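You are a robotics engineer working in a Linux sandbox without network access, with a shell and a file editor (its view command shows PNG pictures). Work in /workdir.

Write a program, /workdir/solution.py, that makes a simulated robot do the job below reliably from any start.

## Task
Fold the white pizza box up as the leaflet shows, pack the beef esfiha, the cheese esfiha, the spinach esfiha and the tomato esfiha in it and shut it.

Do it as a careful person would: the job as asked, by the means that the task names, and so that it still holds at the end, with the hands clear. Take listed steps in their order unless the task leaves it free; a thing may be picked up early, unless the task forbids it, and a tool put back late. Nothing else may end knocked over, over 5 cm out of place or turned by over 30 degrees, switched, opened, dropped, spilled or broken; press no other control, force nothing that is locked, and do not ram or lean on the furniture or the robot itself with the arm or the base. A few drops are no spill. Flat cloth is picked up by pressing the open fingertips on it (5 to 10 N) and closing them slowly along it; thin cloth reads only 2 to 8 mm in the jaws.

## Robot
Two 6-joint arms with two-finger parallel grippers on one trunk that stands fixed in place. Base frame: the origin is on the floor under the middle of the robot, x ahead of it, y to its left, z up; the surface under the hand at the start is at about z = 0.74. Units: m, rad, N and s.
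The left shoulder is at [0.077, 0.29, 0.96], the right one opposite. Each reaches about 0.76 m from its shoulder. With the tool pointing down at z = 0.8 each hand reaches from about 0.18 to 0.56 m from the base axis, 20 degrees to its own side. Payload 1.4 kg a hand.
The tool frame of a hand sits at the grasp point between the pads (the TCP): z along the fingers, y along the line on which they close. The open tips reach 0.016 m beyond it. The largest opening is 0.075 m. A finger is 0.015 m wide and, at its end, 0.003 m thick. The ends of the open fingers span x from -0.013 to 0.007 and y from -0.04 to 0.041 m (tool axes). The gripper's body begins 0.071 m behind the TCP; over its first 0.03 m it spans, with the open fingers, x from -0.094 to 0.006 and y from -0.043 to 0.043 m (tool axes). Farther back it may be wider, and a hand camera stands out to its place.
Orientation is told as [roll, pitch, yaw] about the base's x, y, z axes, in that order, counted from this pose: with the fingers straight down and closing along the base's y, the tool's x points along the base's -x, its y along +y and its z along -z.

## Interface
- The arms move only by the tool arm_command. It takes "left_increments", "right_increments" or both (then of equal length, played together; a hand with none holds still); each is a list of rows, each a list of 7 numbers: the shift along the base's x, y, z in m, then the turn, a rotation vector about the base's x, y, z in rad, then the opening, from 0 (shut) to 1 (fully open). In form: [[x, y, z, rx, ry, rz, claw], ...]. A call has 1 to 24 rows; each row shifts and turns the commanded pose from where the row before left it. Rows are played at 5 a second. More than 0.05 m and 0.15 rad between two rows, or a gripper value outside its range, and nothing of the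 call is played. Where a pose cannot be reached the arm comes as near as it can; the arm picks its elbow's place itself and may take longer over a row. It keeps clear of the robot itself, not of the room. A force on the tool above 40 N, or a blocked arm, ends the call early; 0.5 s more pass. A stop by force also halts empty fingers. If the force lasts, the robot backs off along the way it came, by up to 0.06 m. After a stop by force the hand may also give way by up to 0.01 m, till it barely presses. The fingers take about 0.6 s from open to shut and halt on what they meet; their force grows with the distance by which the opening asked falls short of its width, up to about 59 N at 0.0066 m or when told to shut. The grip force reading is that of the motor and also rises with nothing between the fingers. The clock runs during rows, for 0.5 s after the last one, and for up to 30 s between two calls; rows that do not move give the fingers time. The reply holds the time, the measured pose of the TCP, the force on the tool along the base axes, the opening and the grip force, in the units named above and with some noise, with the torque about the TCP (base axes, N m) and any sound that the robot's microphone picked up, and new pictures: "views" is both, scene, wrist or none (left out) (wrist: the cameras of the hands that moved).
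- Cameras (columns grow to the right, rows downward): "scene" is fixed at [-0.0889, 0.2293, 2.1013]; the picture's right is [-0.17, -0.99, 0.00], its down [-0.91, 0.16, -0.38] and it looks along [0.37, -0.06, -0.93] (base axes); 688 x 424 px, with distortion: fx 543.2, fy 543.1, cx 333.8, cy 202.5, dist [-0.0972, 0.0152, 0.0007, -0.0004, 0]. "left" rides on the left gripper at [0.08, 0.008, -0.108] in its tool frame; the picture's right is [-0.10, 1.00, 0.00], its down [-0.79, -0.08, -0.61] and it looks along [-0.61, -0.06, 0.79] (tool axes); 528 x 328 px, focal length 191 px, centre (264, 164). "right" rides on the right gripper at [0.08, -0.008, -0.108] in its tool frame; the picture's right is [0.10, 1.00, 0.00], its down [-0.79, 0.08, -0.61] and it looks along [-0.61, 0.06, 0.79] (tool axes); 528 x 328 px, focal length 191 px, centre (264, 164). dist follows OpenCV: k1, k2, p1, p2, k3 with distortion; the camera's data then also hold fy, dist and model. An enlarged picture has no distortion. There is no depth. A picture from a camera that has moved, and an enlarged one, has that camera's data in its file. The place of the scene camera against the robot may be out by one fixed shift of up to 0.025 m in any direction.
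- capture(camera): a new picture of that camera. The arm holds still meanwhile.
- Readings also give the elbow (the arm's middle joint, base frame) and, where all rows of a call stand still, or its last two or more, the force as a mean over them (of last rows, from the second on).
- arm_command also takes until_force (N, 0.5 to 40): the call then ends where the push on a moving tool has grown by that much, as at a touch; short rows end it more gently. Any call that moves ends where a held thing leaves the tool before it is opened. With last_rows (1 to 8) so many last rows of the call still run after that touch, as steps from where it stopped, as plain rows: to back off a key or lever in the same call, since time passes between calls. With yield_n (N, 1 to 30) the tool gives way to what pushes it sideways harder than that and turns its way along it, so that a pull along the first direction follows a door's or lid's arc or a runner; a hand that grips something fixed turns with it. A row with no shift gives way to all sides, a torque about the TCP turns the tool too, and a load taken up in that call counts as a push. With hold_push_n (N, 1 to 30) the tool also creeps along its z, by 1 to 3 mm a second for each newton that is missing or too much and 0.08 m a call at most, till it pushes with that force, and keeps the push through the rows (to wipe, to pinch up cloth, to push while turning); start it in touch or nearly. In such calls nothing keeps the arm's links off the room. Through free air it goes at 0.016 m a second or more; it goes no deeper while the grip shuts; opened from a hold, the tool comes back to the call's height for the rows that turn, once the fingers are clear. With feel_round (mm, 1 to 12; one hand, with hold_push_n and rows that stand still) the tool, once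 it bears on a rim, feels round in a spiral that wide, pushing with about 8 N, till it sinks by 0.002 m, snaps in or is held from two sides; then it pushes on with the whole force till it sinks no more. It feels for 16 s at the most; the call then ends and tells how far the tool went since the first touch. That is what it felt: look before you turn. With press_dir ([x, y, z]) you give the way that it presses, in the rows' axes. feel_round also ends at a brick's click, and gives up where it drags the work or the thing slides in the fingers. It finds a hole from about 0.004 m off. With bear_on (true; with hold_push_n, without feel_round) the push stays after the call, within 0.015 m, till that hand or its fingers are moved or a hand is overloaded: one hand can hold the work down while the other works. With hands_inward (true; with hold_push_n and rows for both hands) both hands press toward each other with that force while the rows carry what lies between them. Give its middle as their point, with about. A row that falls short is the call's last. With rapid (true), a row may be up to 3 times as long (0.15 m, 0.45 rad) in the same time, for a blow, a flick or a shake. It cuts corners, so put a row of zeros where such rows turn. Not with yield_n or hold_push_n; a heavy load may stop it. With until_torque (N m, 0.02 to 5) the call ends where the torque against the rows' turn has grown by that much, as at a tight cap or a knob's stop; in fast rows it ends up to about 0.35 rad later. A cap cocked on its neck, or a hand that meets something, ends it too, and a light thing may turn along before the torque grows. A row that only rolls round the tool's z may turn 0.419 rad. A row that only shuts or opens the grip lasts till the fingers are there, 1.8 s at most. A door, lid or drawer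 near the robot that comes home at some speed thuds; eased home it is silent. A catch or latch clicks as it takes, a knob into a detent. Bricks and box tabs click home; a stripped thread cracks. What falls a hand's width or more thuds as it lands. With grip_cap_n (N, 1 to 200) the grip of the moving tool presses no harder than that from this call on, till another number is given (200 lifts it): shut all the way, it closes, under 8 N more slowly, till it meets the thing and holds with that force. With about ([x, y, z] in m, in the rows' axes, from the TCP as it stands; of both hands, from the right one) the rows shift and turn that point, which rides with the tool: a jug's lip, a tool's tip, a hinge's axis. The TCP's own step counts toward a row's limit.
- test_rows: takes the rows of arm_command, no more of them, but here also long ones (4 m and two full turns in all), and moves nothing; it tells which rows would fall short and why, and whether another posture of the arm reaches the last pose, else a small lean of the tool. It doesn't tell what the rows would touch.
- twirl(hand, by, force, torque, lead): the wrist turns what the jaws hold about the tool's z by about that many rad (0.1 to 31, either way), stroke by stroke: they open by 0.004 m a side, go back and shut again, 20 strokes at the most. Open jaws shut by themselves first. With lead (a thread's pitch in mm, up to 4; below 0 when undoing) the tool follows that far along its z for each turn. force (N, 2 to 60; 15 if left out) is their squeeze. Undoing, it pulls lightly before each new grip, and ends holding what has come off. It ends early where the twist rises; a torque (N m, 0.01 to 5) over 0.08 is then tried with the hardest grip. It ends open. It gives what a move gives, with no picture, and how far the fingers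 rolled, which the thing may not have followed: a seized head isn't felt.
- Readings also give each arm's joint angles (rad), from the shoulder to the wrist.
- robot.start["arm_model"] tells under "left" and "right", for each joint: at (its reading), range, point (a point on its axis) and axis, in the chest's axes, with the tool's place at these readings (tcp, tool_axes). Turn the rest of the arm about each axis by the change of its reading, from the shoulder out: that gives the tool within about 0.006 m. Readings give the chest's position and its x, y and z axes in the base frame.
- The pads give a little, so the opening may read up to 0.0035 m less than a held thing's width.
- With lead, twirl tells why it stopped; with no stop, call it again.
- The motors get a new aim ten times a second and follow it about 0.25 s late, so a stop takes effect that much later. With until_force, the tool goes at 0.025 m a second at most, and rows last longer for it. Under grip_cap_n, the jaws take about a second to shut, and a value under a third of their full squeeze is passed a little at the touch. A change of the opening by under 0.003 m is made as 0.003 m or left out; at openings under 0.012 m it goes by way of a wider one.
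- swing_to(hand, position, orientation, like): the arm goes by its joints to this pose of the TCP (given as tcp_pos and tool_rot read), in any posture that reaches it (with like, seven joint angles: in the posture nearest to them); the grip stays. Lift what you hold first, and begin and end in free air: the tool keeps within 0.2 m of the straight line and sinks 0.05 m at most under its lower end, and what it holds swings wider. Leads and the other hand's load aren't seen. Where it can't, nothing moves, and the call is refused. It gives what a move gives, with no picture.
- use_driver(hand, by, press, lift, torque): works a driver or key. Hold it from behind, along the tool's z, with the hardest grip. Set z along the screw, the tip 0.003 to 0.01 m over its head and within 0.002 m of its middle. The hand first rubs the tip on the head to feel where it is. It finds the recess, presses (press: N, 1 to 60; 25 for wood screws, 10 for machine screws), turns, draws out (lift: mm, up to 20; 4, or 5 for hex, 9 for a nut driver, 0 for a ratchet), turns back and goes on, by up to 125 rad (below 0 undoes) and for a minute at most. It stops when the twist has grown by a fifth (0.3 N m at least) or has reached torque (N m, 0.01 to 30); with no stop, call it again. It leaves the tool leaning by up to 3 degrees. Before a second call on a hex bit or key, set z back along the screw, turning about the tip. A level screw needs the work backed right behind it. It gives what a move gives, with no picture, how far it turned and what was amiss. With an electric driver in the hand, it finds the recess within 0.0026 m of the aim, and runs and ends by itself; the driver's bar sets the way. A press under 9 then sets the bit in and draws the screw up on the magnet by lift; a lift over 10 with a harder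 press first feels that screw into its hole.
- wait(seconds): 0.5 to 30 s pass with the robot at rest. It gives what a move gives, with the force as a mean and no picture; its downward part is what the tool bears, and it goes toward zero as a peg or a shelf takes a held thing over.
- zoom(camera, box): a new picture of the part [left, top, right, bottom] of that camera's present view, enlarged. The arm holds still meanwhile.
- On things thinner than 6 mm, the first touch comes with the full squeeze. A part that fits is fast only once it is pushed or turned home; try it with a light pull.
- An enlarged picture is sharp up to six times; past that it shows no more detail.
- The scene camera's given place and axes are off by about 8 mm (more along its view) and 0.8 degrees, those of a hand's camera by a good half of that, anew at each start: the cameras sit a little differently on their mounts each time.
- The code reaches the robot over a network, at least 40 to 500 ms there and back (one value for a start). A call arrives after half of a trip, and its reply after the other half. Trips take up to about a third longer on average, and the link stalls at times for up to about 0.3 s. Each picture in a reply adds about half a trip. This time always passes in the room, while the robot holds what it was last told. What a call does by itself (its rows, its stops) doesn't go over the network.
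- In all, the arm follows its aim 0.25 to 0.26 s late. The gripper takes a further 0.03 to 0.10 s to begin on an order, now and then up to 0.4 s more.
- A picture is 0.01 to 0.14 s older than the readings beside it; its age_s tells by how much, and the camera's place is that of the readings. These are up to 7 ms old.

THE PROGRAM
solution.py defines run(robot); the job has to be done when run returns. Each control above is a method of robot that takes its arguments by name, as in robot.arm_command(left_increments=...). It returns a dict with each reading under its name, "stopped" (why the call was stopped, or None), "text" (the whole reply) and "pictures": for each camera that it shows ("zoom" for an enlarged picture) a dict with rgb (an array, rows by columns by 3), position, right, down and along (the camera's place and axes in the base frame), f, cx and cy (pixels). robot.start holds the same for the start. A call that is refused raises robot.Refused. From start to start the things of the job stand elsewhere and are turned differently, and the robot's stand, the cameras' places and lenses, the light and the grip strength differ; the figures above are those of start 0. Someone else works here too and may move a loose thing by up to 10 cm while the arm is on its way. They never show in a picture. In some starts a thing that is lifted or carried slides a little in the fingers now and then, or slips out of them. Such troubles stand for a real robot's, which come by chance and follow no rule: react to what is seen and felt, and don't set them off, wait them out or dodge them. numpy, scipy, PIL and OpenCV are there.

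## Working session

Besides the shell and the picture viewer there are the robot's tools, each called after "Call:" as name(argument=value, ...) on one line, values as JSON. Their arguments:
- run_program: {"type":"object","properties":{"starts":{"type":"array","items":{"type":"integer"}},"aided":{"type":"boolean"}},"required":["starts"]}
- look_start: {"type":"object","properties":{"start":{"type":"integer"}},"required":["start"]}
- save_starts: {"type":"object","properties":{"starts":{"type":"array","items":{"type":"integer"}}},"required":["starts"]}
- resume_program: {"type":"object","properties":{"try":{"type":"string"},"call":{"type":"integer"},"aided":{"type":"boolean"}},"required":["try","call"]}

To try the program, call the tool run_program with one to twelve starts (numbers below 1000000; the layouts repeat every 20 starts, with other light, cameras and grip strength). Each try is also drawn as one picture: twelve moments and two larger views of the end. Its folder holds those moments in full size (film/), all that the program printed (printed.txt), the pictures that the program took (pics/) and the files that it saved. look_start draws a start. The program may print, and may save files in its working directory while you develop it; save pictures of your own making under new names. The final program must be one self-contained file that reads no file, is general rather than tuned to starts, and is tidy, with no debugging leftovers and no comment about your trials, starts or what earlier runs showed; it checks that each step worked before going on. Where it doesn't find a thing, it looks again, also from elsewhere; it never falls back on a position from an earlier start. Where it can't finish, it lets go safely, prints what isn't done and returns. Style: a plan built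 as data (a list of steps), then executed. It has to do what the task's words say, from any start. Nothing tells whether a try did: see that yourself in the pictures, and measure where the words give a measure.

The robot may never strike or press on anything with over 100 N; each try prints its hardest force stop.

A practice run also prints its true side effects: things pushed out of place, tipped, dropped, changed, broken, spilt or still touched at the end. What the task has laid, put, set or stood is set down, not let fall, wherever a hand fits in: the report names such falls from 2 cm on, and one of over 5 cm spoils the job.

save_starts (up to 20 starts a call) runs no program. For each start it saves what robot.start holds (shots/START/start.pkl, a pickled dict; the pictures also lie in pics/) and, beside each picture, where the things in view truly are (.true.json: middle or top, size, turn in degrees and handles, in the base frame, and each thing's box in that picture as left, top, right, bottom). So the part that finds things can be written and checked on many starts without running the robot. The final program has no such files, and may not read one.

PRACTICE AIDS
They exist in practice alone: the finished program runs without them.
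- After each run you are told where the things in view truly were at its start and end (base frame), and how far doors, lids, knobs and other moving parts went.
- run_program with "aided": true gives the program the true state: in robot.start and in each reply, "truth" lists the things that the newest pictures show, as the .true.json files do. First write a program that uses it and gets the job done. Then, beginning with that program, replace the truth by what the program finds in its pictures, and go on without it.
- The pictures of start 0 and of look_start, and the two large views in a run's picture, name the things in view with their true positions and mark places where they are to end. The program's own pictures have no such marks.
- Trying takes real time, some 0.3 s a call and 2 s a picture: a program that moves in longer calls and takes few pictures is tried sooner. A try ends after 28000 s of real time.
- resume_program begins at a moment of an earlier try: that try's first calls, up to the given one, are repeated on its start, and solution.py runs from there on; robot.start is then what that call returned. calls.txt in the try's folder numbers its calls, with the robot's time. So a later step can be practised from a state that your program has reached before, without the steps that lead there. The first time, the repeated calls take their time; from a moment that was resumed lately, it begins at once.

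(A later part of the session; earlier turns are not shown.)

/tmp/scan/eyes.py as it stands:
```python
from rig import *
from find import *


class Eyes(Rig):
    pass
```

```bash
cd /workdir/dev; sed -n 291,561p job.py
```

```text
        held = inv(self.tool(h)) @ W.base
        self.play({h: [(moved(T, UP * .003), None, NONE) for T in paths[i]] + [(paths[i, -1], None, NONE)]}, step=.012, turn=.06)
        now = self.tool(h) @ held
        W.base = box_pose(*now[:2, 3], np.arctan2(now[1, 0], now[0, 0]))
        self.play({h: [(paths[i, -1], .04, NONE)] * 3 + [(moved(paths[i, -1], UP * .05), None, NONE)]}, grip_cap_n=200)
        W.doubt(**{wall: (max(W.angles[wall], 84), 4)})

    def standing(self):
        return [name for name in ('sideN', 'sideF', 'front') if self.world.angles[name] > 65]

    def way_to(self, target):
        """Five poses from the box's place to another, in its own axes."""
        shift, shares = inv(self.world.base) @ target, np.linspace(0, 1, 5)
        return pose(rot(np.outer(shares, rotvec(shift[:3, :3]))), np.outer(shares, shift[:3, 3]))

    def pack(self, name):
        """Lifts an esfiha with a light grip and sets it down in a free corner of the box."""
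        h, lift, yaws, tilts = 'right', UP * .065, np.arange(-100, 101, 10), np.arange(0, 41, 8)
        there = [at for k, at in self.food.items() if k != name and self.in_box(k)]
        spots = apply(self.in_world(np.eye(4)), SPOTS)
        spot = spots[np.argmax([min([np.linalg.norm(at - taken) for taken in there] + [.07]) for at in spots])]

        def around(at, yaw, tilt):
            yaw = yaw + self.heading(h, at)
            return placed(down(yaw, tilt, yaw), TIP - UP * .005, at + UP * .009)

        def costs(at, opening):
            T = around(at, yaws, tilts[:, None])
            S = self.stance(h, np.array([T, moved(T, lift)]), opening)
            cost = squeeze(S.own.min(0), .015) + squeeze(S.gap_to_things(self.cloud(leave=[name])).min(0), .008)
            return cost + (yaws / 200) ** 2 + (tilts[:, None] / 80) ** 2
        put_cost = costs(spot, .064)
        yield put_cost.min()
        self.look_for_food(name)
        for _ in range(5):
            was, g = self.food[name], grid(tilts, yaws, yaws)
            opening = .066 if self.in_box(name) else WIDE
            cost = (costs(was, opening)[:, :, None] + put_cost[:, None]).ravel() + ((g[:, 1] - g[:, 2]) / 200) ** 2 + self.waver(len(g))
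            best = np.argsort(cost)[:60]
            arcs = np.stack([around(was + (spot - was) * t + lift, g[best, 1:] @ (1 - t, t), g[best, 0]) for t in np.linspace(0, 1, 9)], 1)
            cost = cost[best] + squeeze(self.stance(h, arcs, .055).own.min(1), .012)
            self.trace('plan', None, None, (g[best[cost.argmin()]], round(cost.min(), 2)))
            if cost.min() > HOPELESS / 2:
                raise Trouble('the fingers do not get round it')
            arc = arcs[cost.argmin()]
            self.travel(right=(moved(arc[0], -UP * .01), opening))
            if name not in self.food_in(self.picture(h)):
                self.look_for_food(name)
            elif np.linalg.norm(self.food[name] - was) < .012:
                self.trace('shift', None, None, (self.food[name] - was) * 1000)
                return self.carry(h, name, moved(arc[0], self.food[name] - was - lift), arc, moved(arc[-1], -lift - UP * .001))
        raise Trouble('it is not where it was')

    def carry(self, h, name, pick, arc, put):
        self.play({h: [(moved(pick, UP * z), None, NONE) for z in (.03, .01, 0, 0)]})
        self.play({h: [(pick, 0, NONE)] * 10}, grip_cap_n=4)
        self.trace('gripped', h, TIP, (self.last[h + '_opening'] * 1000, self.last[h + '_finger_force']))
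        for leg in (moved(pick, UP * vec([.004])), moved(pick, UP * vec([.03], [.065])), arc[1:], moved(put, UP * vec([.03], [.012], [.004], [0], [0])), []):
            if not .04 < self.last[h + '_opening'] < .062:
                raise Trouble('it is not in the fingers')
            self.carrying = pick, put
            self.play({h: [(T, None, NONE) for T in leg]}, step=.02, turn=.1, carrying=True)
            self.trace('carry', h, TIP, (self.last[h + '_opening'] * 1000, self.last[h + '_finger_force']))
        self.play({h: [(put, .064, NONE)] * 4})
        self.carrying, self.food[name] = (), apply(put, TIP) * (1, 1, 0) + UP * FOOD_FLOOR
        self.set_down.add(name)
        self.play({h: [(moved(put, UP * .07), None, NONE)]}, grip_cap_n=200)

    def in_box(self, name):
        return name in self.food and np.abs(apply(inv(self.world.base), self.food[name])[:2]).max() < .075

    def twist(self, name, tip, heading, leans, firsts, lasts, rest, us, vs, ends={}):
        """Pinches a panel and twists it past its angle of rest, while the folds that carry it go to their ends. A lesser twist is held for longer."""
        W, (parent, hinge, axis, _) = self.world, PANELS[name]

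        def poses(ways, shares, ends=ends, back=False):
            flip, lean, first, last = ways.T
            first = np.full(len(ways), rest) if back else first + W.angles[name]
            carrier = np.array([panel_poses(FLAT, {**W.angles, **{k: W.angles[k] + (a - W.angles[k]) * t for k, a in ends.items()}})[parent] for t in shares])
            turn = turn_about(hinge, axis, np.radians(first[:, None] + np.outer(last - first, shares)))
            return carrier @ turn @ placed(edgewise(heading + lean, flip), TIP, vec(*tip, 0))[:, None]
        g, shares, away = grid((0, 1), leans, firsts, lasts), np.linspace(0, 1, 7), pose(p=-UP * .05)
        paths = self.in_world(np.concatenate([poses(g, [0]) @ away, poses(g, [0], back=True) @ away, poses(g, shares)], 1))
        cost = (g[:, 1] / 50) ** 2 + ((g[:, 2] - firsts[0]) / 40) ** 2 + (lasts[0] - g[:, 3]) / 25
        cost += squeeze(self.stance('left', self.in_world(poses(g, shares, {})), .003).gap_to_things(self.cloud(leave=[name] + [parent] * (parent != 'lid')), .045).min(1), .003)
        plans = [(*self.pair(h, paths, cost, .003, us, vs, [{name: lasts[0]}]), h) for h in HANDS]
        cost, i, hold, h = min(plans, key=lambda plan: plan[0])
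        yield cost
        self.trace('plan', None, None, (h, [round(float(p[0]), 2) for p in plans], g[i], apply(inv(W.base) @ hold, TIP)[:2] * 1000))
        path, back = poses(g[i:i + 1], np.linspace(0, 1, 15))[0], poses(g[i:i + 1], np.linspace(1, 0, 7), back=True)[0]
        swing = apply(panel_poses(FLAT, W.angles)[name], vec(*tip, 0)) - apply(path[0], TIP)
        over, grip = moved(path[0], swing / 2), .034 + np.linalg.norm(swing)
        self.begin(h, self.in_world(over @ away), grip, hold, 18)
        self.work(h, np.array([over, path[0], path[0], path[0]]), grips=(grip, .012, 0, 0))
        self.trace('pinched', h, TIP, self.last[h + '_opening'] * 1000)
        if not .001 < self.last[h + '_opening'] < .005:
            raise Trouble('the card is not between the fingers')
        self.work(h, path)
        self.call('wait', seconds=2.5 + .6 * float(lasts[0] - g[i, 3]))
        self.trace('twisted', h, TIP, '')
        self.work(h, back)
        self.work(h, back[-1], grips=.025)
        self.work(h, back[-1] @ away)
        self.let_go(other(h))
        W.doubt(**{k: (None, 5) for k in lineage(parent)})

    def fold_ear(self, name):
        W, (s, end) = self.world, np.sign(PANELS[name][1][:2])
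        vs = [-.055, 0, .055] + [-.175, -.125] * bool(W.angles['front'] < 10) + [.19, .25] * bool(W.angles['lid'] + W.angles['back'] < 10)
        return self.twist(name, (s * .118, end * .128), 90 + s * 90, (-24, -12, 0, 12, 24), (-10, 5, 20, 35), (164, 158, 151, 144), 90, (-.055, 0, .055), vs)

    def crease_flap(self):
        return self.twist('flap', (0, .343), -90, (-45, -30, -15, 0, 15, 30, 45), (0,), (130, 123, 115), 68, INSIDE, INSIDE, {'back': 15})

    def raise_lid(self):
        """Prises up the end of the lid and takes it up until the back wall stands."""
        W, h = self.world, 'left'
        # back, lid, flap, tilt of the hand (degrees), depth (mm), push on the face and toward the box (N)
        rise = vec((1, .5, 0, 25, 4, .5, 5), (1.5, 1, 0, 42, 7, .5, 4), (3, 2.5, 0, 42, 18, 1, 3), (8, 7, 1, 42, 22, 1.5, 0), (20, 10, 1, 42, 22, 1.5, 0),
                   (35, 9, 1, 42, 22, 1.5, 0), (50, 9, 1, 40, 22, 1.5, 0), (65, 9, 1, 38, 22, 1.5, 0), (80, 9, 1, 35, 22, 1.5, 0), (90, 15, 2, 35, 22, 2, 0),
                   (90, 30, 2, 35, 22, 2, 0))
        states = [dict(zip(('back', 'lid', 'flap'), row)) for row in rise]
        g = grid((-.04, 0, .04), (0, 1), (5, 10, 15), (-15, 15))
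        ways = Grasp('flap', *g.T)
        paths = self.in_world(np.concatenate([ways.level().pushing([{}], 0), ways.pushing(states, rise[:, 4] / 1000, wedge=rise[:, 3])], 1))
        cost = .3 * (g[:, 0] / .1) ** 2 + ((g[:, 2] - 12) / 20) ** 2 + HOPELESS * ~self.footing(ways)[0]
        cost, i, hold = self.pair(h, paths, cost, WIDE, INSIDE, INSIDE, states[-3:], -ways.out * 6)
        yield cost
        self.trace('plan', None, None, (cost, g[i] * (1000, 1, 1, 1), apply(inv(W.base) @ hold, TIP)[:2] * 1000))
        grasp = Grasp('flap', *g[i])
        self.begin(h, moved(paths[i, 0], W.base[:3, :3] @ grasp.out * .008 + UP * .035), WIDE, hold, 22)
        self.prise(h, grasp, [{}], 8, .27)
        poses = grasp.pushing(states, rise[:, 4] / 1000, wedge=rise[:, 3])
        forces = free_edge('flap', states)[2] * rise[:, 5:6] - np.outer(rise[:, 6], grasp.out)
        for k in range(len(poses)):
            self.work(h, poses[k], forces[k])
            self.trace('rise', h, TIP, np.round((self.local(h) - poses[k])[1:3, 3] * 1000))
        self.work(h, np.r_[poses[:4:-1], moved(poses[5], vec((0, .03, 0), (0, .09, .04)))])
        self.let_go(other(h))
        W.doubt(flap=(None, 3))

    def roll_front(self):
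        """Raises the front wall and rolls its end over the ears with one finger, then pinches the double wall till its tabs take."""
        W, h = self.world, 'right'
        # front, top, inner, tilt of the hand (degrees), depth or opening (mm), push on the face and toward the box (N)
        rise = vec((3, 2, 1, 25, 4, 1, 7), (4, 3, 2, 42, 7, 1, 6), (8, 6, 5, 42, 18, 1.5, 5), (14, 8, 7, 42, 20, 3.5, 1), (25, 8, 7, 42, 20, 3.5, 0),
                   (40, 7, 6, 40, 20, 3, 0), (55, 5, 5, 35, 20, 3, 0), (70, 5, 5, 28, 20, 3, 0), (90, 6, 6, 20, 18, 4, 0))
        roll = vec((40, 0, 0, 30, 52, 0, 0), (65, 3, 3, 30, 52, 2, 0), (90, 6, 6, 28, 52, 4, 0), (91, 20, 10, 26, 52, 7, 0), (91, 40, 8, 24, 54, 6, 0),
                   (91, 60, 8, 22, 56, 6, 0), (91, 80, 8, 20, 56, 6, 0), (90, 90, 15, 16, 52, 7, 0), (90, 90, 30, 10, 44, 7, 0), (90, 90, 45, 4, 36, 6, 0),
                   (90, 90, 60, 0, 27, 4, 0), (90, 90, 75, 0, 18, 2, 0), (90, 90, 90, 0, 10, 0, 0))

        def states(table):
            return [dict(zip(('front', 'top', 'inner'), row)) for row in table]

        def forces(table):
            return free_edge('inner', states(table))[2] * table[:, 5:6] + np.outer(table[:, 6], (0, 1, 0))

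        def rising(grasp):
            return grasp.pushing(states(rise), rise[:, 4] / 1000, wedge=rise[:, 3])

        def rolling(flip, lean):
            depth = np.interp(np.arange(-len(roll), 0), (-5, -3, -1), (.012, .003, .004))
            return Grasp('inner', 0 * flip, flip, 0 * flip, lean).pushing(states(roll), depth, -roll[:, 4] / 2000 - .002 * (roll[:, 3] > 12), roll[:, 3])
        flat, g = W.angles['front'] < 25, grid((-.02, 0, .02), (0, 1), (5, 10, 15), (-15, 15), (-20, -10, 0, 10, 20))
        roll[:, :3] = np.maximum(roll[:, :3], [min(W.angles[name], 75) for name in ('front', 'top', 'inner')])
        ways = Grasp('inner', *g.T[:4])
        paths = [ways.level().pushing([{}], 0), rising(ways)[:, [1, 5, 8]]] * int(flat) + [rolling(g[:, 1], g[:, 4])[:, ::2]]
        paths = self.in_world(np.concatenate(paths, 1))
        cost = .3 * (g[:, 0] / .1) ** 2 + ((g[:, 2] - 12) / 20) ** 2 + (g[:, 4] / 40) ** 2 + HOPELESS * (flat & ~self.footing(ways)[0])
        cost, i, hold = self.pair(h, paths, cost, .05, (-.05, -.025, 0, .025, .05), (0, .02, .04, .06), states(roll)[2::4], -ways.out * 10)
        yield cost
        self.trace('plan', None, None, (cost, g[i] * (1000, 1, 1, 1, 1), apply(inv(W.base) @ hold, TIP)[:2] * 1000))
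        grasp = Grasp('inner', *g[i, :4])
        self.begin(h, moved(paths[i, 0], W.base[:3, :3] @ grasp.out * (.008 if flat else .05) + UP * .035), WIDE, hold, 26)
        if flat:
            self.prise(h, grasp, [{}], 10, .1)
            poses = rising(grasp)
            for k in range(len(poses)):
                self.work(h, poses[k], forces(rise)[k])
                self.trace('rise', h, TIP, np.round((self.local(h) - poses[k])[1:3, 3] * 1000))
            self.work(h, np.r_[poses[:4:-1], moved(poses[5], vec((0, -.02, 0), (0, -.09, 0)))])
        poses = rolling(g[i, 1], g[i, 4])
        self.work(h, moved(poses[0], grasp.out * .05), grips=roll[0, 4] / 1000)
        for k in range(len(poses)):
            self.work(h, poses[k], forces(roll)[k], roll[k, 4] / 1000)
            self.trace('roll', h, TIP, (np.round((self.local(h) - poses[k])[1:3, 3] * 1000), self.last[h + '_opening'], self.last[h + '_finger_force']))
            if np.abs((self.local(h) - poses[k])[1:3, 3]).max() > .018:
                raise Trouble('the wall does not roll over')
        self.latch(h, poses[-1])
        self.work(h, poses[-1], grips=.03, grip_cap_n=200)
        self.work(h, moved(poses[-1], UP * .06))
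        self.let_go(other(h))
        W.doubt(fearN=(90, 2), fearF=(90, 2), sideN=(90, 2), sideF=(90, 2))

    def latch(self, h, T):
        """Pinches the double wall, rocking to lift its tabs over the floor, then strokes it down with an ever lighter grip till both tabs click."""
        self.clicks = 0
        for rock in (0, 8, 14, 14):
            rocked = placed(spin((1, 0, 0), rock) @ T[:3, :3], TIP, apply(T, TIP))
            self.work(h, np.array([T] * 4 + [rocked] * 3 + [T] * 2), grips=0, grip_cap_n=200)
            self.trace('down', h, TIP, (rock, self.last[h + '_opening'] * 1000, self.last[h + '_finger_force']))
            for cap in (32, 24, 17, 13, 10):
                if self.last[h + '_opening'] < .0115 and self.clicks < 2:
                    self.work(h, np.array([T] * 3), -UP * (10 if cap > 30 else 20), grip_cap_n=cap)
                    self.trace('down', h, TIP, (cap, self.last[h + '_opening'] * 1000, self.last[h + '_finger_force']))
            self.work(h, T)
            if self.clicks > 1:
                return
            self.work(h, np.array([T] * 3), grips=.018, grip_cap_n=200)

    def pointing(self, h, hinge, tips, tilts, grip, outward):
        """Poses that bring a fingertip to these places, the hand pointing inward across a hinge and leaning as suits the arm."""
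        g = grid((0, 1), (-30, -20, -10, 0, 10, 20, 30))
        grasp = Grasp(hinge, 0 * g[:, 0], g[:, 0], 45 + 0 * g[:, 0], g[:, 1])
        poses = placed(grasp.attitude(tilts + 0 * g[:, :1]), grasp.finger(np.reshape(outward, -1)), tips)
        S = self.stance(h, self.in_world(np.concatenate([moved(poses[:, :1], grasp.out * .05), poses], 1)), grip)
        cost = (g[:, 1] / 30) ** 2 + squeeze(S.reach.min(1), .02) + squeeze(S.body.min(1), .02) + squeeze(S.gap_to_things(cKDTree(self.others()), 1).min(1), .02)
        return cost.min(), poses[cost.argmin()]

    def shut(self):
        """The left hand brings the lid over and ends astride the back edge, while the right one backs the front wall."""
        W = self.world
        # back, lid, tilt of the hand (degrees), fingertip from the hinge and opening (mm), push on the face and toward the hinge (N)
        over = vec((45, 10, 55, 165, 20, .6, 0), (56, 12, 55, 160, 20, .9, .3), (62, 13, 55, 125, 40, 1.2, .6), (68, 14, 55, 90, 70, 1.8, .9),
                   (74, 15, 55, 65, 70, 2.5, 1.2), (84, 17, 52, 55, 70, 3.2, 1), (90, 22, 50, 55, 70, 4, 0), (90, 32, 47, 55, 70, 5, 0),
                   (90, 45, 43, 55, 70, 5, 0), (90, 58, 40, 55, 70, 5, 0), (90, 68, 37, 55, 70, 4.5, 0))
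        now = W.angles['back'], min(W.angles['lid'], 60)
        over = over[over[:, :2].sum(1) > min(sum(now), 150)]
        over = np.r_[[(*now, *over[0, 2:5], 0, 0)], over]
        tips, normal, along = outer_face('lid', [dict(back=a, lid=b) for a, b in over[:, :2]], over[:, 3] / 1000)
        grips, off = over[:, 4] / 1000, -normal[0] * .022
        cost, left = self.pointing('left', 'lid', tips, over[:, 2], .07, -grips / 2 - .001)
        right = self.pointing('right', 'front', vec((0, -.0985, .028)), vec(45), 0, 0)[1][0]
        yield cost + self.pointing('right', 'front', vec((0, -.13, .11), (0, -.07, .11), (0, -.08, .04)), vec(40, 12, 14), .06, 0)[0]
        self.travel(right=(self.in_world(moved(right, AHEAD * .025 + UP * .01)), 0), left=(self.in_world(moved(left[0], off - AHEAD * .045)), grips[0]))
        self.see('right')
        self.work('right', moved(right, np.outer((.015, .005, .001), AHEAD)))
        self.holding['right'] = NONE, vec(.8, .8, 0)
        self.work('left', moved(left[0], np.array([off - AHEAD * .045, off])))
        self.work('left', left, normal * over[:, 5:6] - along * over[:, 6:], grips, step=.012)
        self.trace('over', 'left', TIP, np.round((self.local('left') - left[-1])[1:3, 3] * 1000))
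        self.let_go('right', W.base[:3, :3] @ AHEAD * .03)
        W.doubt(.003, 1, back=(90, 1), lid=(68, 4))
        self.tuck_flap()

    def tuck_flap(self):
        """With the left hand behind the back wall, the right one comes astride the lid's end: one finger bends the flap in, the other takes the lid down."""
        W, h = self.world, 'right'
        astride, push = inv(self.in_world(np.eye(4))) @ self.goal['left'], self.push['left'] @ W.base[:3, :3]
        self.work(h, moved(self.pointing(h, 'front', vec((0, -.13, .1)), vec(40), .06, 0)[1][0], vec((0, -.01, -.03), (0, 0, .015))), grips=.06)
        self.see(h)
        lid, flap = min(W.angles['lid'], 71), W.angles['flap']
        # lid, flap (degrees), outer fingertip from the flap's hinge and off its face (mm), push on the flap and on the lid (N)
        tuck = vec((lid - 4, flap, 31, 14, 0, 0), (lid, flap, 31, 3, 0, 0), (73, 78, 31, 0, 1, 1), (73, 94, 31, 0, 3, 1), (73, 110, 30, 0, 4.5, 1), (77, 110, 30, 0, 4.5, 1.5),
                   (80.5, 107, 26, 0, 4, 1.5), (81.5, 94, 21, 0, 2, 1.5), (83, 90, 15, 22, 0, 1.5), (87, 90, 15, 24, 0, 3), (91, 90, 15, 24, 0, 4), (91, 90, 15, 24, 0, 7))
        states = [dict(back=90, lid=a, flap=b) for a, b in tuck[:, :2]]
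        outer, normal, _ = outer_face('flap', states, tuck[:, 2] / 1000)
        inner, inward, _ = outer_face('lid', states, .152)
        outer, forces = outer - normal * tuck[:, 3:4] / 1000, normal * tuck[:, 4:5] + inward * tuck[:, 5:]
        span = inner - outer
        poses = self.pointing(h, 'front', (outer + inner) / 2, np.degrees(np.arctan2(span[:, 2], span[:, 1])), .05, 0)[1]
        lag = NONE
        for k, (T, force, grip) in enumerate(zip(poses, forces, np.linalg.norm(span, axis=1))):
            self.play({h: self.path(moved(T, lag), force, grip), 'left': self.path(astride, push * (k < 3) - force * (0, .8, 0))})
            miss = (self.local(h) - T)[:3, 3]
            self.trace('tuck', 'right', TIP, (np.round(miss[1:] * 1000), round(grip * 1000)))
            lag = np.clip(lag - miss * (0, .7, .7), (0, -.01, -.005), (0, .015, .005))
        self.let_go('left', W.base[:3, :3] @ vec(0, .02, .04))
        self.trace('home', 'right', TIP, '')
        self.let_go(h, UP * .05)
        self.trace('home', 'right', TIP, '')
```

```bash
cd /workdir/dev; cat world.py rig.py
```

```text
from vis import *

HANDS = ('left', 'right')
ARM = {'left': 0, 'right': 30}
SCENE, BOX, FOLD, STATES = 60, 66, 72, 72 + len(FOLDS)
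PLAY = vec(.25, .12, .15, .3, .35, .3) * DEG
APEX = vec(.005, .001, .0155)
PLATFORM = vec(-.3, -.424, .798), vec(.139, .424, .85), .024


class World:
    """A Kalman filter over the arms' errors, the cameras' mounts, the box's pose and its folds."""

    def __init__(self, start):
        self.chain = {h: Chain(start, h) for h in HANDS}
        self.mount = {h: inv(read_pose(start, h)) @ View(start['pictures'][h]).given for h in HANDS}
        self.q = {h: self.chain[h].at.copy() for h in HANDS}
        self.seen_at = dict(self.q)
        self.opening = {h: .075 for h in HANDS}
        self.read = {h: read_pose(start, h) for h in HANDS}
        self.x = np.zeros(STATES)
        arm = np.r_[vec(1.3, 1.5, 1.5, 3, 1.5, 3) * DEG, vec(1, 1, 1, 1, 1, .7) * DEG, vec(0, .08, .15, 1, 2, 0) * DEG, PLAY, [.003] * 3, [.4 * DEG] * 3]
        self.P = np.diag(np.r_[arm, arm, [.015] * 3, [.8 * DEG] * 3, np.zeros(STATES - BOX)] ** 2)
        for h in HANDS:
            self.x[ARM[h] + 12:ARM[h] + 18] = vec(0, .1, .1, .4, -.5, 0) * DEG
            s, along = slice(ARM[h] + 24, ARM[h] + 27), self.mount[h][:3, 2]
            self.P[s, s] += np.outer(along, along) * .006 ** 2
        along = start['pictures']['scene']['along']
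        self.P[SCENE:SCENE + 3, SCENE:SCENE + 3] += np.outer(along, along) * .015 ** 2
        self.base = box_pose(.4, .15, 0)
        self.angles = dict.fromkeys(FOLDS, 0.)

    def note(self, reply):
        for h in HANDS:
            self.q[h] = np.array(reply[h + '_joint angles'])[JOINTS]
            self.opening[h], self.read[h] = reply[h + '_opening'], read_pose(reply, h)

    def _terms(self, h, q):
        """How the joints' true angles depend on the state: offset, slope, sag under gravity, play."""
        ch = self.chain[h]
        F = ch.frames(q)
        P = [apply(f, p) for f, p in zip(F, ch.points)]
        masses = [(1.3, (P[1] + P[2]) / 2), (.9, (P[2] + P[3]) / 2), (.45, (P[3] + P[4]) / 2), (.4, P[5]), (.7, apply(F[5] @ ch.tool, [-.04, 0, -.1]))]
        load = [np.cross(sum(9.81 * m * (c - P[j]) for m, c in masses[max(j - 1, 0):]), F[j][..., :3, :3] @ ch.axes[j])[..., 2] for j in range(6)]
        return np.stack([np.ones_like(q), q - vec(.5, .7, 1.3, .9, 1.57, 0), np.stack(load, -1), np.ones_like(q)], -2)

    def joint_error(self, h, q):
        return (self._terms(h, q) * self.x[ARM[h]:ARM[h] + 24].reshape(4, 6)).sum(-2)

    def true_of(self, h, T, q):
        """Where the tool truly is when it reads T at the joint angles q."""
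        ch = self.chain[h]
        return ch.forward(q + self.joint_error(h, q)) @ inv(ch.forward(q)) @ T

    def tool(self, h):
        return self.true_of(h, self.read[h], self.q[h])

    def command_for(self, h, true):
        """The joint readings at which the joints truly stand at these angles."""
        return true - self.joint_error(h, true - self.joint_error(h, true))

    def camera_mount(self, h):
        return nudged(self.mount[h], self.x[ARM[h] + 24:ARM[h] + 30])

    def view(self, camera, pic):
        """A view, placed as well as is known, and the Jacobian of its pose."""
        v, A = View(pic), np.zeros((6, STATES))
        if camera == 'scene':
            v.T = nudged(v.given, self.x[SCENE:BOX])
            A[:, SCENE:BOX] = np.eye(6)
        else:
            q, i = self.q[camera], ARM[camera]
            keep = np.exp(-np.abs(q - self.seen_at[camera]) / .6 - .05)
            self.seen_at[camera] = q
            s = slice(i + 18, i + 24)
            self.x[s] *= keep
            self.P[s] *= keep[:, None]
            self.P[:, s] *= keep
            self.P[s, s] += np.diag(PLAY ** 2 * (1 - keep ** 2))
            tool = self.true_of(camera, v.given @ inv(self.mount[camera]), q)
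            v.T = tool @ self.camera_mount(camera)
            J = self.chain[camera].jacobian(q + self.joint_error(camera, q), v.T[:3, 3])
            A[:, i:i + 24] = np.tile(J, 4) * self._terms(camera, q).ravel()
            A[:, i + 24:i + 30] = np.kron(np.eye(2), tool[:3, :3])
        v.A, v.camera, v.prior = A, camera, v.T
        self._hide_arms(v)
        return v

    def _hide_arms(self, v):
        mask = np.zeros(v.hidden.shape, 'u1')
        for h in HANDS:
            tool, ch = self.tool(h), self.chain[h]
            parts = [apply(tool, s) for s in hand_shapes(self.opening[h])]
            if h == v.camera:
                parts = parts[:-2]
            else:
                P = [apply(f, p) for f, p in zip(ch.frames(self.q[h] + self.joint_error(h, self.q[h])), ch.points)]
                ball = grid(*[(-.036, .036)] * 3)
                parts += [np.r_[a + ball, b + ball] for a, b in zip(P, P[1:] + [apply(tool, [-.045, 0, -.15])])]
            for part in parts + [grid((.1, .165), (y, y + .09), (.775, .875)) for y in np.arange(-.45, .44, .09) if h == v.camera]:
                px, depth = v.project(part)
                if (depth > .02).sum() > 2:
                    hull = cv2.convexHull(np.int32(np.clip(px[depth > .02], -5000, 5000)))
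                    cv2.fillConvexPoly(mask, hull, 1)
                    cv2.polylines(mask, [hull], True, 1, int(np.clip(.007 * v.f / depth.max(), 3, 40)))
        v.hidden = mask > 0

    def doubt(self, shift=0., turn=0., **folds):
        """Allows for the box having moved (m, degrees); folds: name=(angle, spread), in degrees."""
        self.P[[BOX, BOX + 1, BOX + 5], [BOX, BOX + 1, BOX + 5]] += vec(shift, shift, turn * DEG) ** 2
        for name, (angle, spread) in folds.items():
            i = FOLD + FOLDS.index(name)
            self.angles[name], self.P[i], self.P[:, i] = self.angles[name] if angle is None else angle, 0, 0
            self.P[i, i] = (spread * DEG) ** 2

    def fit(self, views, tries=0, base=None, angles=None):
        w, U = np.linalg.eigh(self.P)
        L = U * np.sqrt(np.maximum(w, 0))
        A = np.vstack([v.A for v in views] + [np.eye(STATES)[BOX:]])
        noise = np.eye(len(A), 6 * len(views)) * np.tile([.0003] * 3 + [.08 * DEG] * 3, len(views))
        fit = Fit(views, self.base if base is None else base, angles or self.angles, np.hstack([A @ L, noise]))
        fit.gain = L @ fit.basis[:, :STATES].T
        return fit.search(tries) if tries else fit.refine()

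    def accept(self, fit):
        fit.set(fit.z)
        self.x[:BOX] += (fit.gain @ fit.z)[:BOX]
        self.P = self.P - fit.gain @ (np.eye(len(fit.z)) - fit.cov) @ fit.gain.T
        self.base, self.angles = fit.base, fit.angles

    def correct(self, d, H, K):
        self.x[:BOX] += d[:BOX]
        self.base, self.P = nudged(self.base, d[BOX:]), self.P - K @ H @ self.P

    def touched(self, h, point, too_high, spread):
        """Learns from a point of a hand, in the base frame, that was believed higher than it is."""
        q, H = self.q[h], np.zeros((1, STATES))
        H[0, ARM[h]:ARM[h] + 24] = np.tile(self.chain[h].jacobian(q + self.joint_error(h, q), point)[2], 4) * self._terms(h, q).ravel()
        K = self.P @ H.T / (H @ self.P @ H.T + spread ** 2)
        self.correct(-K[:, 0] * too_high, H, K)

    def see_tips(self, h, pic):
        """Places the hand's camera against the open fingertips, seen before a bright ground."""
        v = View(pic, self.camera_mount(h))
        tips = (APEX + [0, self.opening[h] / 2, 0]) * vec((1, -1, 1), (1, 1, 1))
        seen = []
        for px in v.project(tips)[0]:
            x0, y0 = np.maximum(np.int32(px - 50), 0)
            patch = v.gray[y0:y0 + 100, x0:x0 + 100]
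            dark, light = np.percentile(patch, [2, 70])
            _, label = cv2.connectedComponents(np.uint8(patch < dark + .3 * (light - dark)))
            finger = label == label[-1, patch[-1].argmin()]
            top = np.flatnonzero(finger.any(1))[0]
            if top < 2 or light < 1.4 * dark:
                return
            seen += [x0 + np.nonzero(finger[top:top + 4])[1].mean(), y0 + top - .8]

        def shown(d):
            v.T = nudged(self.camera_mount(h), d)
            return v.project(tips)[0].ravel()
        s, d, H = slice(ARM[h] + 24, ARM[h] + 30), np.zeros(STATES), np.zeros((4, STATES))
        for _ in range(3):
            H[:, s] = np.array([(shown(d[s] + e) - shown(d[s])) / 1e-4 for e in np.eye(6) * 1e-4]).T
            K = self.P @ H.T @ np.linalg.inv(H @ self.P @ H.T + np.eye(4) * .7 ** 2)
            d = K @ (seen - shown(d[s]) + H @ d)
        if np.abs(seen - shown(d[s])).max() < 3:
            self.correct(d, H, K)
from find import *

FLEX = vec(.06, .06, .06, .5, .5, .5) * DEG
PARK = {'left': pose(down(20), [.27, .45, .98]), 'right': pose(down(-20), [.27, -.42, .96])}


class Trouble(Exception):
    pass


class Rig:
    """Moves the hands to true poses and keeps the world model up to date."""

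    def __init__(self, robot):
        self.robot, self.last = robot, robot.start
        self.world = World(robot.start)
        self.aim = {h: read_pose(robot.start, h) for h in HANDS}
        self.goal = {h: self.aim[h].copy() for h in HANDS}
        self.grip = dict.fromkeys(HANDS, WIDE)
        self.push = dict.fromkeys(HANDS, vec(0, 0, 0))
        self.near, self.far, self.tray, self.food = 0, 1, None, {}
        self.holding, self.carrying, self.clicks = {}, (), 0

    def call(self, name, **kw):
        try:
            reply = getattr(self.robot, name)(**kw)
        except self.robot.Refused as refusal:
            raise Trouble(str(refusal)) from refusal
        if 'left_tcp_pos' in reply:
            self.last = reply
            self.world.note(reply)
        self.clicks += str(reply.get('heard')).count('click')
        return reply

    def command(self, h, T, force):
        ch = self.world.chain[h]
        return ch.forward(np.clip(pressing(self.world, h, ch.solve(T)[0], force), *(ch.range + (.015, -.015)).T))

    def play(self, paths, step=.03, turn=.12, carrying=False, **kw):
        """paths: hand -> list of (true pose, opening or None, force), played together."""
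        rows, leg_of, start = {h: [] for h in paths}, [], dict(self.aim)
        for k, points in enumerate(zip(*paths.values())):
            legs = {}
            for h, (T, grip, force) in zip(paths, points):
                aim, grip = self.command(h, T, vec(*force)), self.grip[h] if grip is None else grip
                legs[h] = aim[:3, 3] - self.aim[h][:3, 3], rotvec(aim[:3, :3] @ self.aim[h][:3, :3].T), self.grip[h], grip
                self.aim[h], self.goal[h], self.grip[h], self.push[h] = aim, T, grip, vec(*force)
            n = int(max(max(np.linalg.norm(s) / step, np.linalg.norm(r) / turn) for s, r, _, _ in legs.values())) + 1
            leg_of += [k] * n
            for h, (s, r, g0, g1) in legs.items():
                rows[h] += [[*(s / n).tolist(), *(r / n).tolist(), float(np.clip((g0 + (g1 - g0) * (i + 1) / n) / WIDE, 0, 1))] for i in range(n)]
        for i in range(0, len(leg_of), 24):
            reply = self.call('arm_command', **{h + '_increments': r[i:i + 24] for h, r in rows.items()}, **kw)
            short = {h: (i + int(k), float(m)) for h, k, m in re.findall(r'(left|right) hand out of reach.*?row (\d+).*?short by ([\d.]+) m', reply['text'])}
            if why := reply['stopped']:
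                at = re.search(r'row (\d+)', why)
                at = min(i + (int(at[1]) - 1 if at else 23), len(leg_of) - 1)
                for h in rows:
                    self.aim[h], self.goal[h], self.push[h], self.grip[h] = self.world.read[h], self.world.tool(h), NONE, rows[h][at][6] * WIDE
                if carrying or 'left the tool' not in why:
                    raise Trouble(why)
                return self.play({h: path[leg_of[at]:] for h, path in paths.items()}, step, turn, **kw)
            if any(m + np.linalg.norm(np.sum(rows[h][k:i + 24] + [[0] * 7], 0)[:3]) > .009 for h, (k, m) in short.items()):
                for h in rows:
                    played = np.array(rows[h][:min(short.values())[0]])
                    played[-1, :6] *= max(1 - short.get(h, (0, 0))[1] / (np.linalg.norm(played[-1, :3]) + 1e-6), 0)
                    self.aim[h], self.goal[h], self.grip[h] = reduce(nudged, played, start[h]), self.world.tool(h), played[-1, 6] * WIDE
                raise Trouble('a pose is out of reach')

    def go(self, h, T, grip=None, force=NONE, **kw):
        self.play({h: [(T, grip, force)]}, **kw)

    def tool(self, h):
        """The true pose of a tool, with the bending of the links under its load."""
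        ch, T = self.world.chain[h], self.world.tool(h)
        J = ch.jacobian(ch.solve(T)[0], apply(T, TIP))
        bend = -J @ (FLEX * (self.push[h] @ J[:3]))
        return placed(rot(bend[3:]) @ T[:3, :3], TIP, apply(T, TIP) + bend[:3])

    def heading(self, h, at):
        to = at - self.world.chain[h].points[0]
        return np.degrees(np.arctan2(to[1], to[0]))

    def stance(self, h, T=None, grip=None, force=NONE):
        return Stance(self.world, h, self.goal[h] if T is None else T, self.grip[h] if grip is None else grip, force=force)

    def others(self, leave=()):
        """Points on the leaflets' stands, the tray's rim and the esfihas."""
        pts = [grid([self.far + .02], np.arange(-.3, .7, .012), np.arange(TABLE + .008, 1.02, .012))]
        pts += [apply(self.tray, TRAY_RIM)] if self.tray is not None else []
        return np.vstack(pts + [at + FOOD_POINTS for name, at in self.food.items() if name not in leave])

    def cloud(self, *states, leave=()):
        """What stands up from the table: the card as it is and in these other states, and the other things."""
        W = self.world
        pts = np.vstack([card_cloud(W.base, {**W.angles, **state}, leave) for state in ({},) + states] + [self.others(leave)])
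        return cKDTree(pts[pts[:, 2] > TABLE + 2 * CARD])

    def route(self, h, start, T, grip, arm):
        """Poses that lead from start to T (up, over by the joints, down) past the other arm, or None."""
        ch, cloud = self.world.chain[h], self.cloud()
        ends = []
        for end in (start, T):
            home = unit((ch.points[0] - end[:3, 3]) * (1, 1, 0))
            steps = [(0, 0)] + [(up, back) for up in (.03, .065, .11, .17, .25) for back in (0, .3, .7)]
            shifts = np.array([up * (UP + back * home) for up, back in steps])
            S = Stance(self.world, h, moved(end, np.linspace(0, shifts, 9)), grip)
            room, things = np.minimum(S.own, S.gap_to_arm(arm)), S.gap_to_things(cloud, tips=-1)
            if end is T and room[0, 0] < -.006:
                return None
            free = room.min(0) > min(room[0, 0], .003) - .003
            free[0] = things[0, 0] > .02
            cost = np.linalg.norm(shifts, axis=1) + vec(*steps)[:, 1] * .1 + np.clip(min(things[0, 0], .01) - things.min(0), 0, 1) * 30
            ends.append([(S.q[-1, i], cost[i], room[-1, i]) for i in np.flatnonzero(free)])
        park = ch.solve(PARK[h])[0]
        ways = [(ca + cb + .3 * len(via), [qa] + via + [qb], min(ra, rb)) for qa, ca, ra in ends[0] for qb, cb, rb in ends[1] for via in ([], [park])]
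        best = np.inf, None
        for cost, stops, room in sorted(ways, key=lambda way: way[0])[:120]:
            if cost > best[0]:
                break
            q = np.vstack([np.linspace(p, r, int((np.abs(r - p) / (.07, .07, .1, .13, .13, .14)).max()) + 2)[1:] for p, r in zip(stops, stops[1:])])
            S = Stance(self.world, h, None, grip, np.r_[stops[:1], q])
            gap = min(S.body.min(), S.gap_to_arm(arm).min())
            if gap > min(room, .005) - .003:
                things = S.gap_to_things(cloud, tips=-1).min()
                cost += squeeze(max(gap, 0), .035) * .4 + squeeze(things, .02)
                if things > .003 and cost < best[0]:
                    best = cost, list(S.T) + [T]
        return best[1]

    def travel(self, **targets):
        """Takes hands to (pose, opening), one after the other, parking one or both in between where they would meet."""
        parks = [[]] + [[(h, (PARK[h], None)) for h in hands] for hands in (HANDS[:1], HANDS[1:], HANDS, HANDS[::-1])]
        for moves in [park + list(targets.items())[::order] for park in parks for order in (1, -1)[:len(targets)]]:
            at, grips, paths = dict(self.goal), dict(self.grip), []
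            for h, (T, grip) in moves:
                grip = grips[h] if grip is None else grip
                path = self.route(h, at[h], T, max(grips[h], grip), self.stance(other(h), at[other(h)], grips[other(h)]))
                if path is None or self.push[h].any():
                    break
                paths.append({h: [(p, grip if i else None, NONE) for i, p in enumerate(path)]})
                at[h], grips[h] = T, grip
            else:
                for path in paths:
                    self.play(path, step=.049, turn=.149)
                return
        raise Trouble('no clear way for the hands')

    def back_off(self):
        """Sets down what is carried, lets go, and draws the hands back."""
        for h in sorted(HANDS, key=lambda h: h in self.holding):
            self.holding.pop(h, None)
            if self.carrying and .04 < self.last[h + '_opening'] < .062:
                place = min(self.carrying, key=lambda T: np.linalg.norm((T - self.goal[h])[:2, 3]))
                with suppress(Trouble):
                    self.play({h: [(moved(place, UP * z), None, NONE) for z in (max((self.goal[h] - place)[2, 3], 0), .004, 0)]})
            T, grip = self.tool(h), min(max(self.grip[h], self.last[h + '_opening'] + .012, .025), WIDE)
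            ways = moved(T, vec(UP * .015 - T[:3, 2] * .035, UP * .04, (.02, 0, .035)))
            with suppress(Trouble):
                self.play({h: [(T, None, NONE)] * 2 + [(T, grip, NONE)] * 4})
            with suppress(Trouble):
                self.go(h, ways[np.minimum(self.stance(h, ways).own, .01).argmax()], grip_cap_n=200)
        self.carrying = ()

    def picture(self, h):
        """A view from a hand at rest. An idle hand's aim is drawn toward its reading, so that the two don't drift apart."""
        self.call('wait', seconds=.5)
        for hand in HANDS:
            read, aim = self.world.read[hand], self.aim[hand]
            off = np.r_[(read - aim)[:3, 3], rotvec(read[:3, :3] @ aim[:3, :3].T)]
            if not self.push[hand].any():
                self.aim[hand] = nudged(aim, off * np.clip(np.linalg.norm(off * (1, 1, 1, .2, .2, .2)) / .008, .2, 1))
        return self.world.view(h, self.call('capture', camera=h)['pictures'][h])

    def in_world(self, T):
        """Poses given in the box's axes (z from the table) as poses in the base frame."""
        return moved(self.world.base, -UP * CARD / 2) @ T
```

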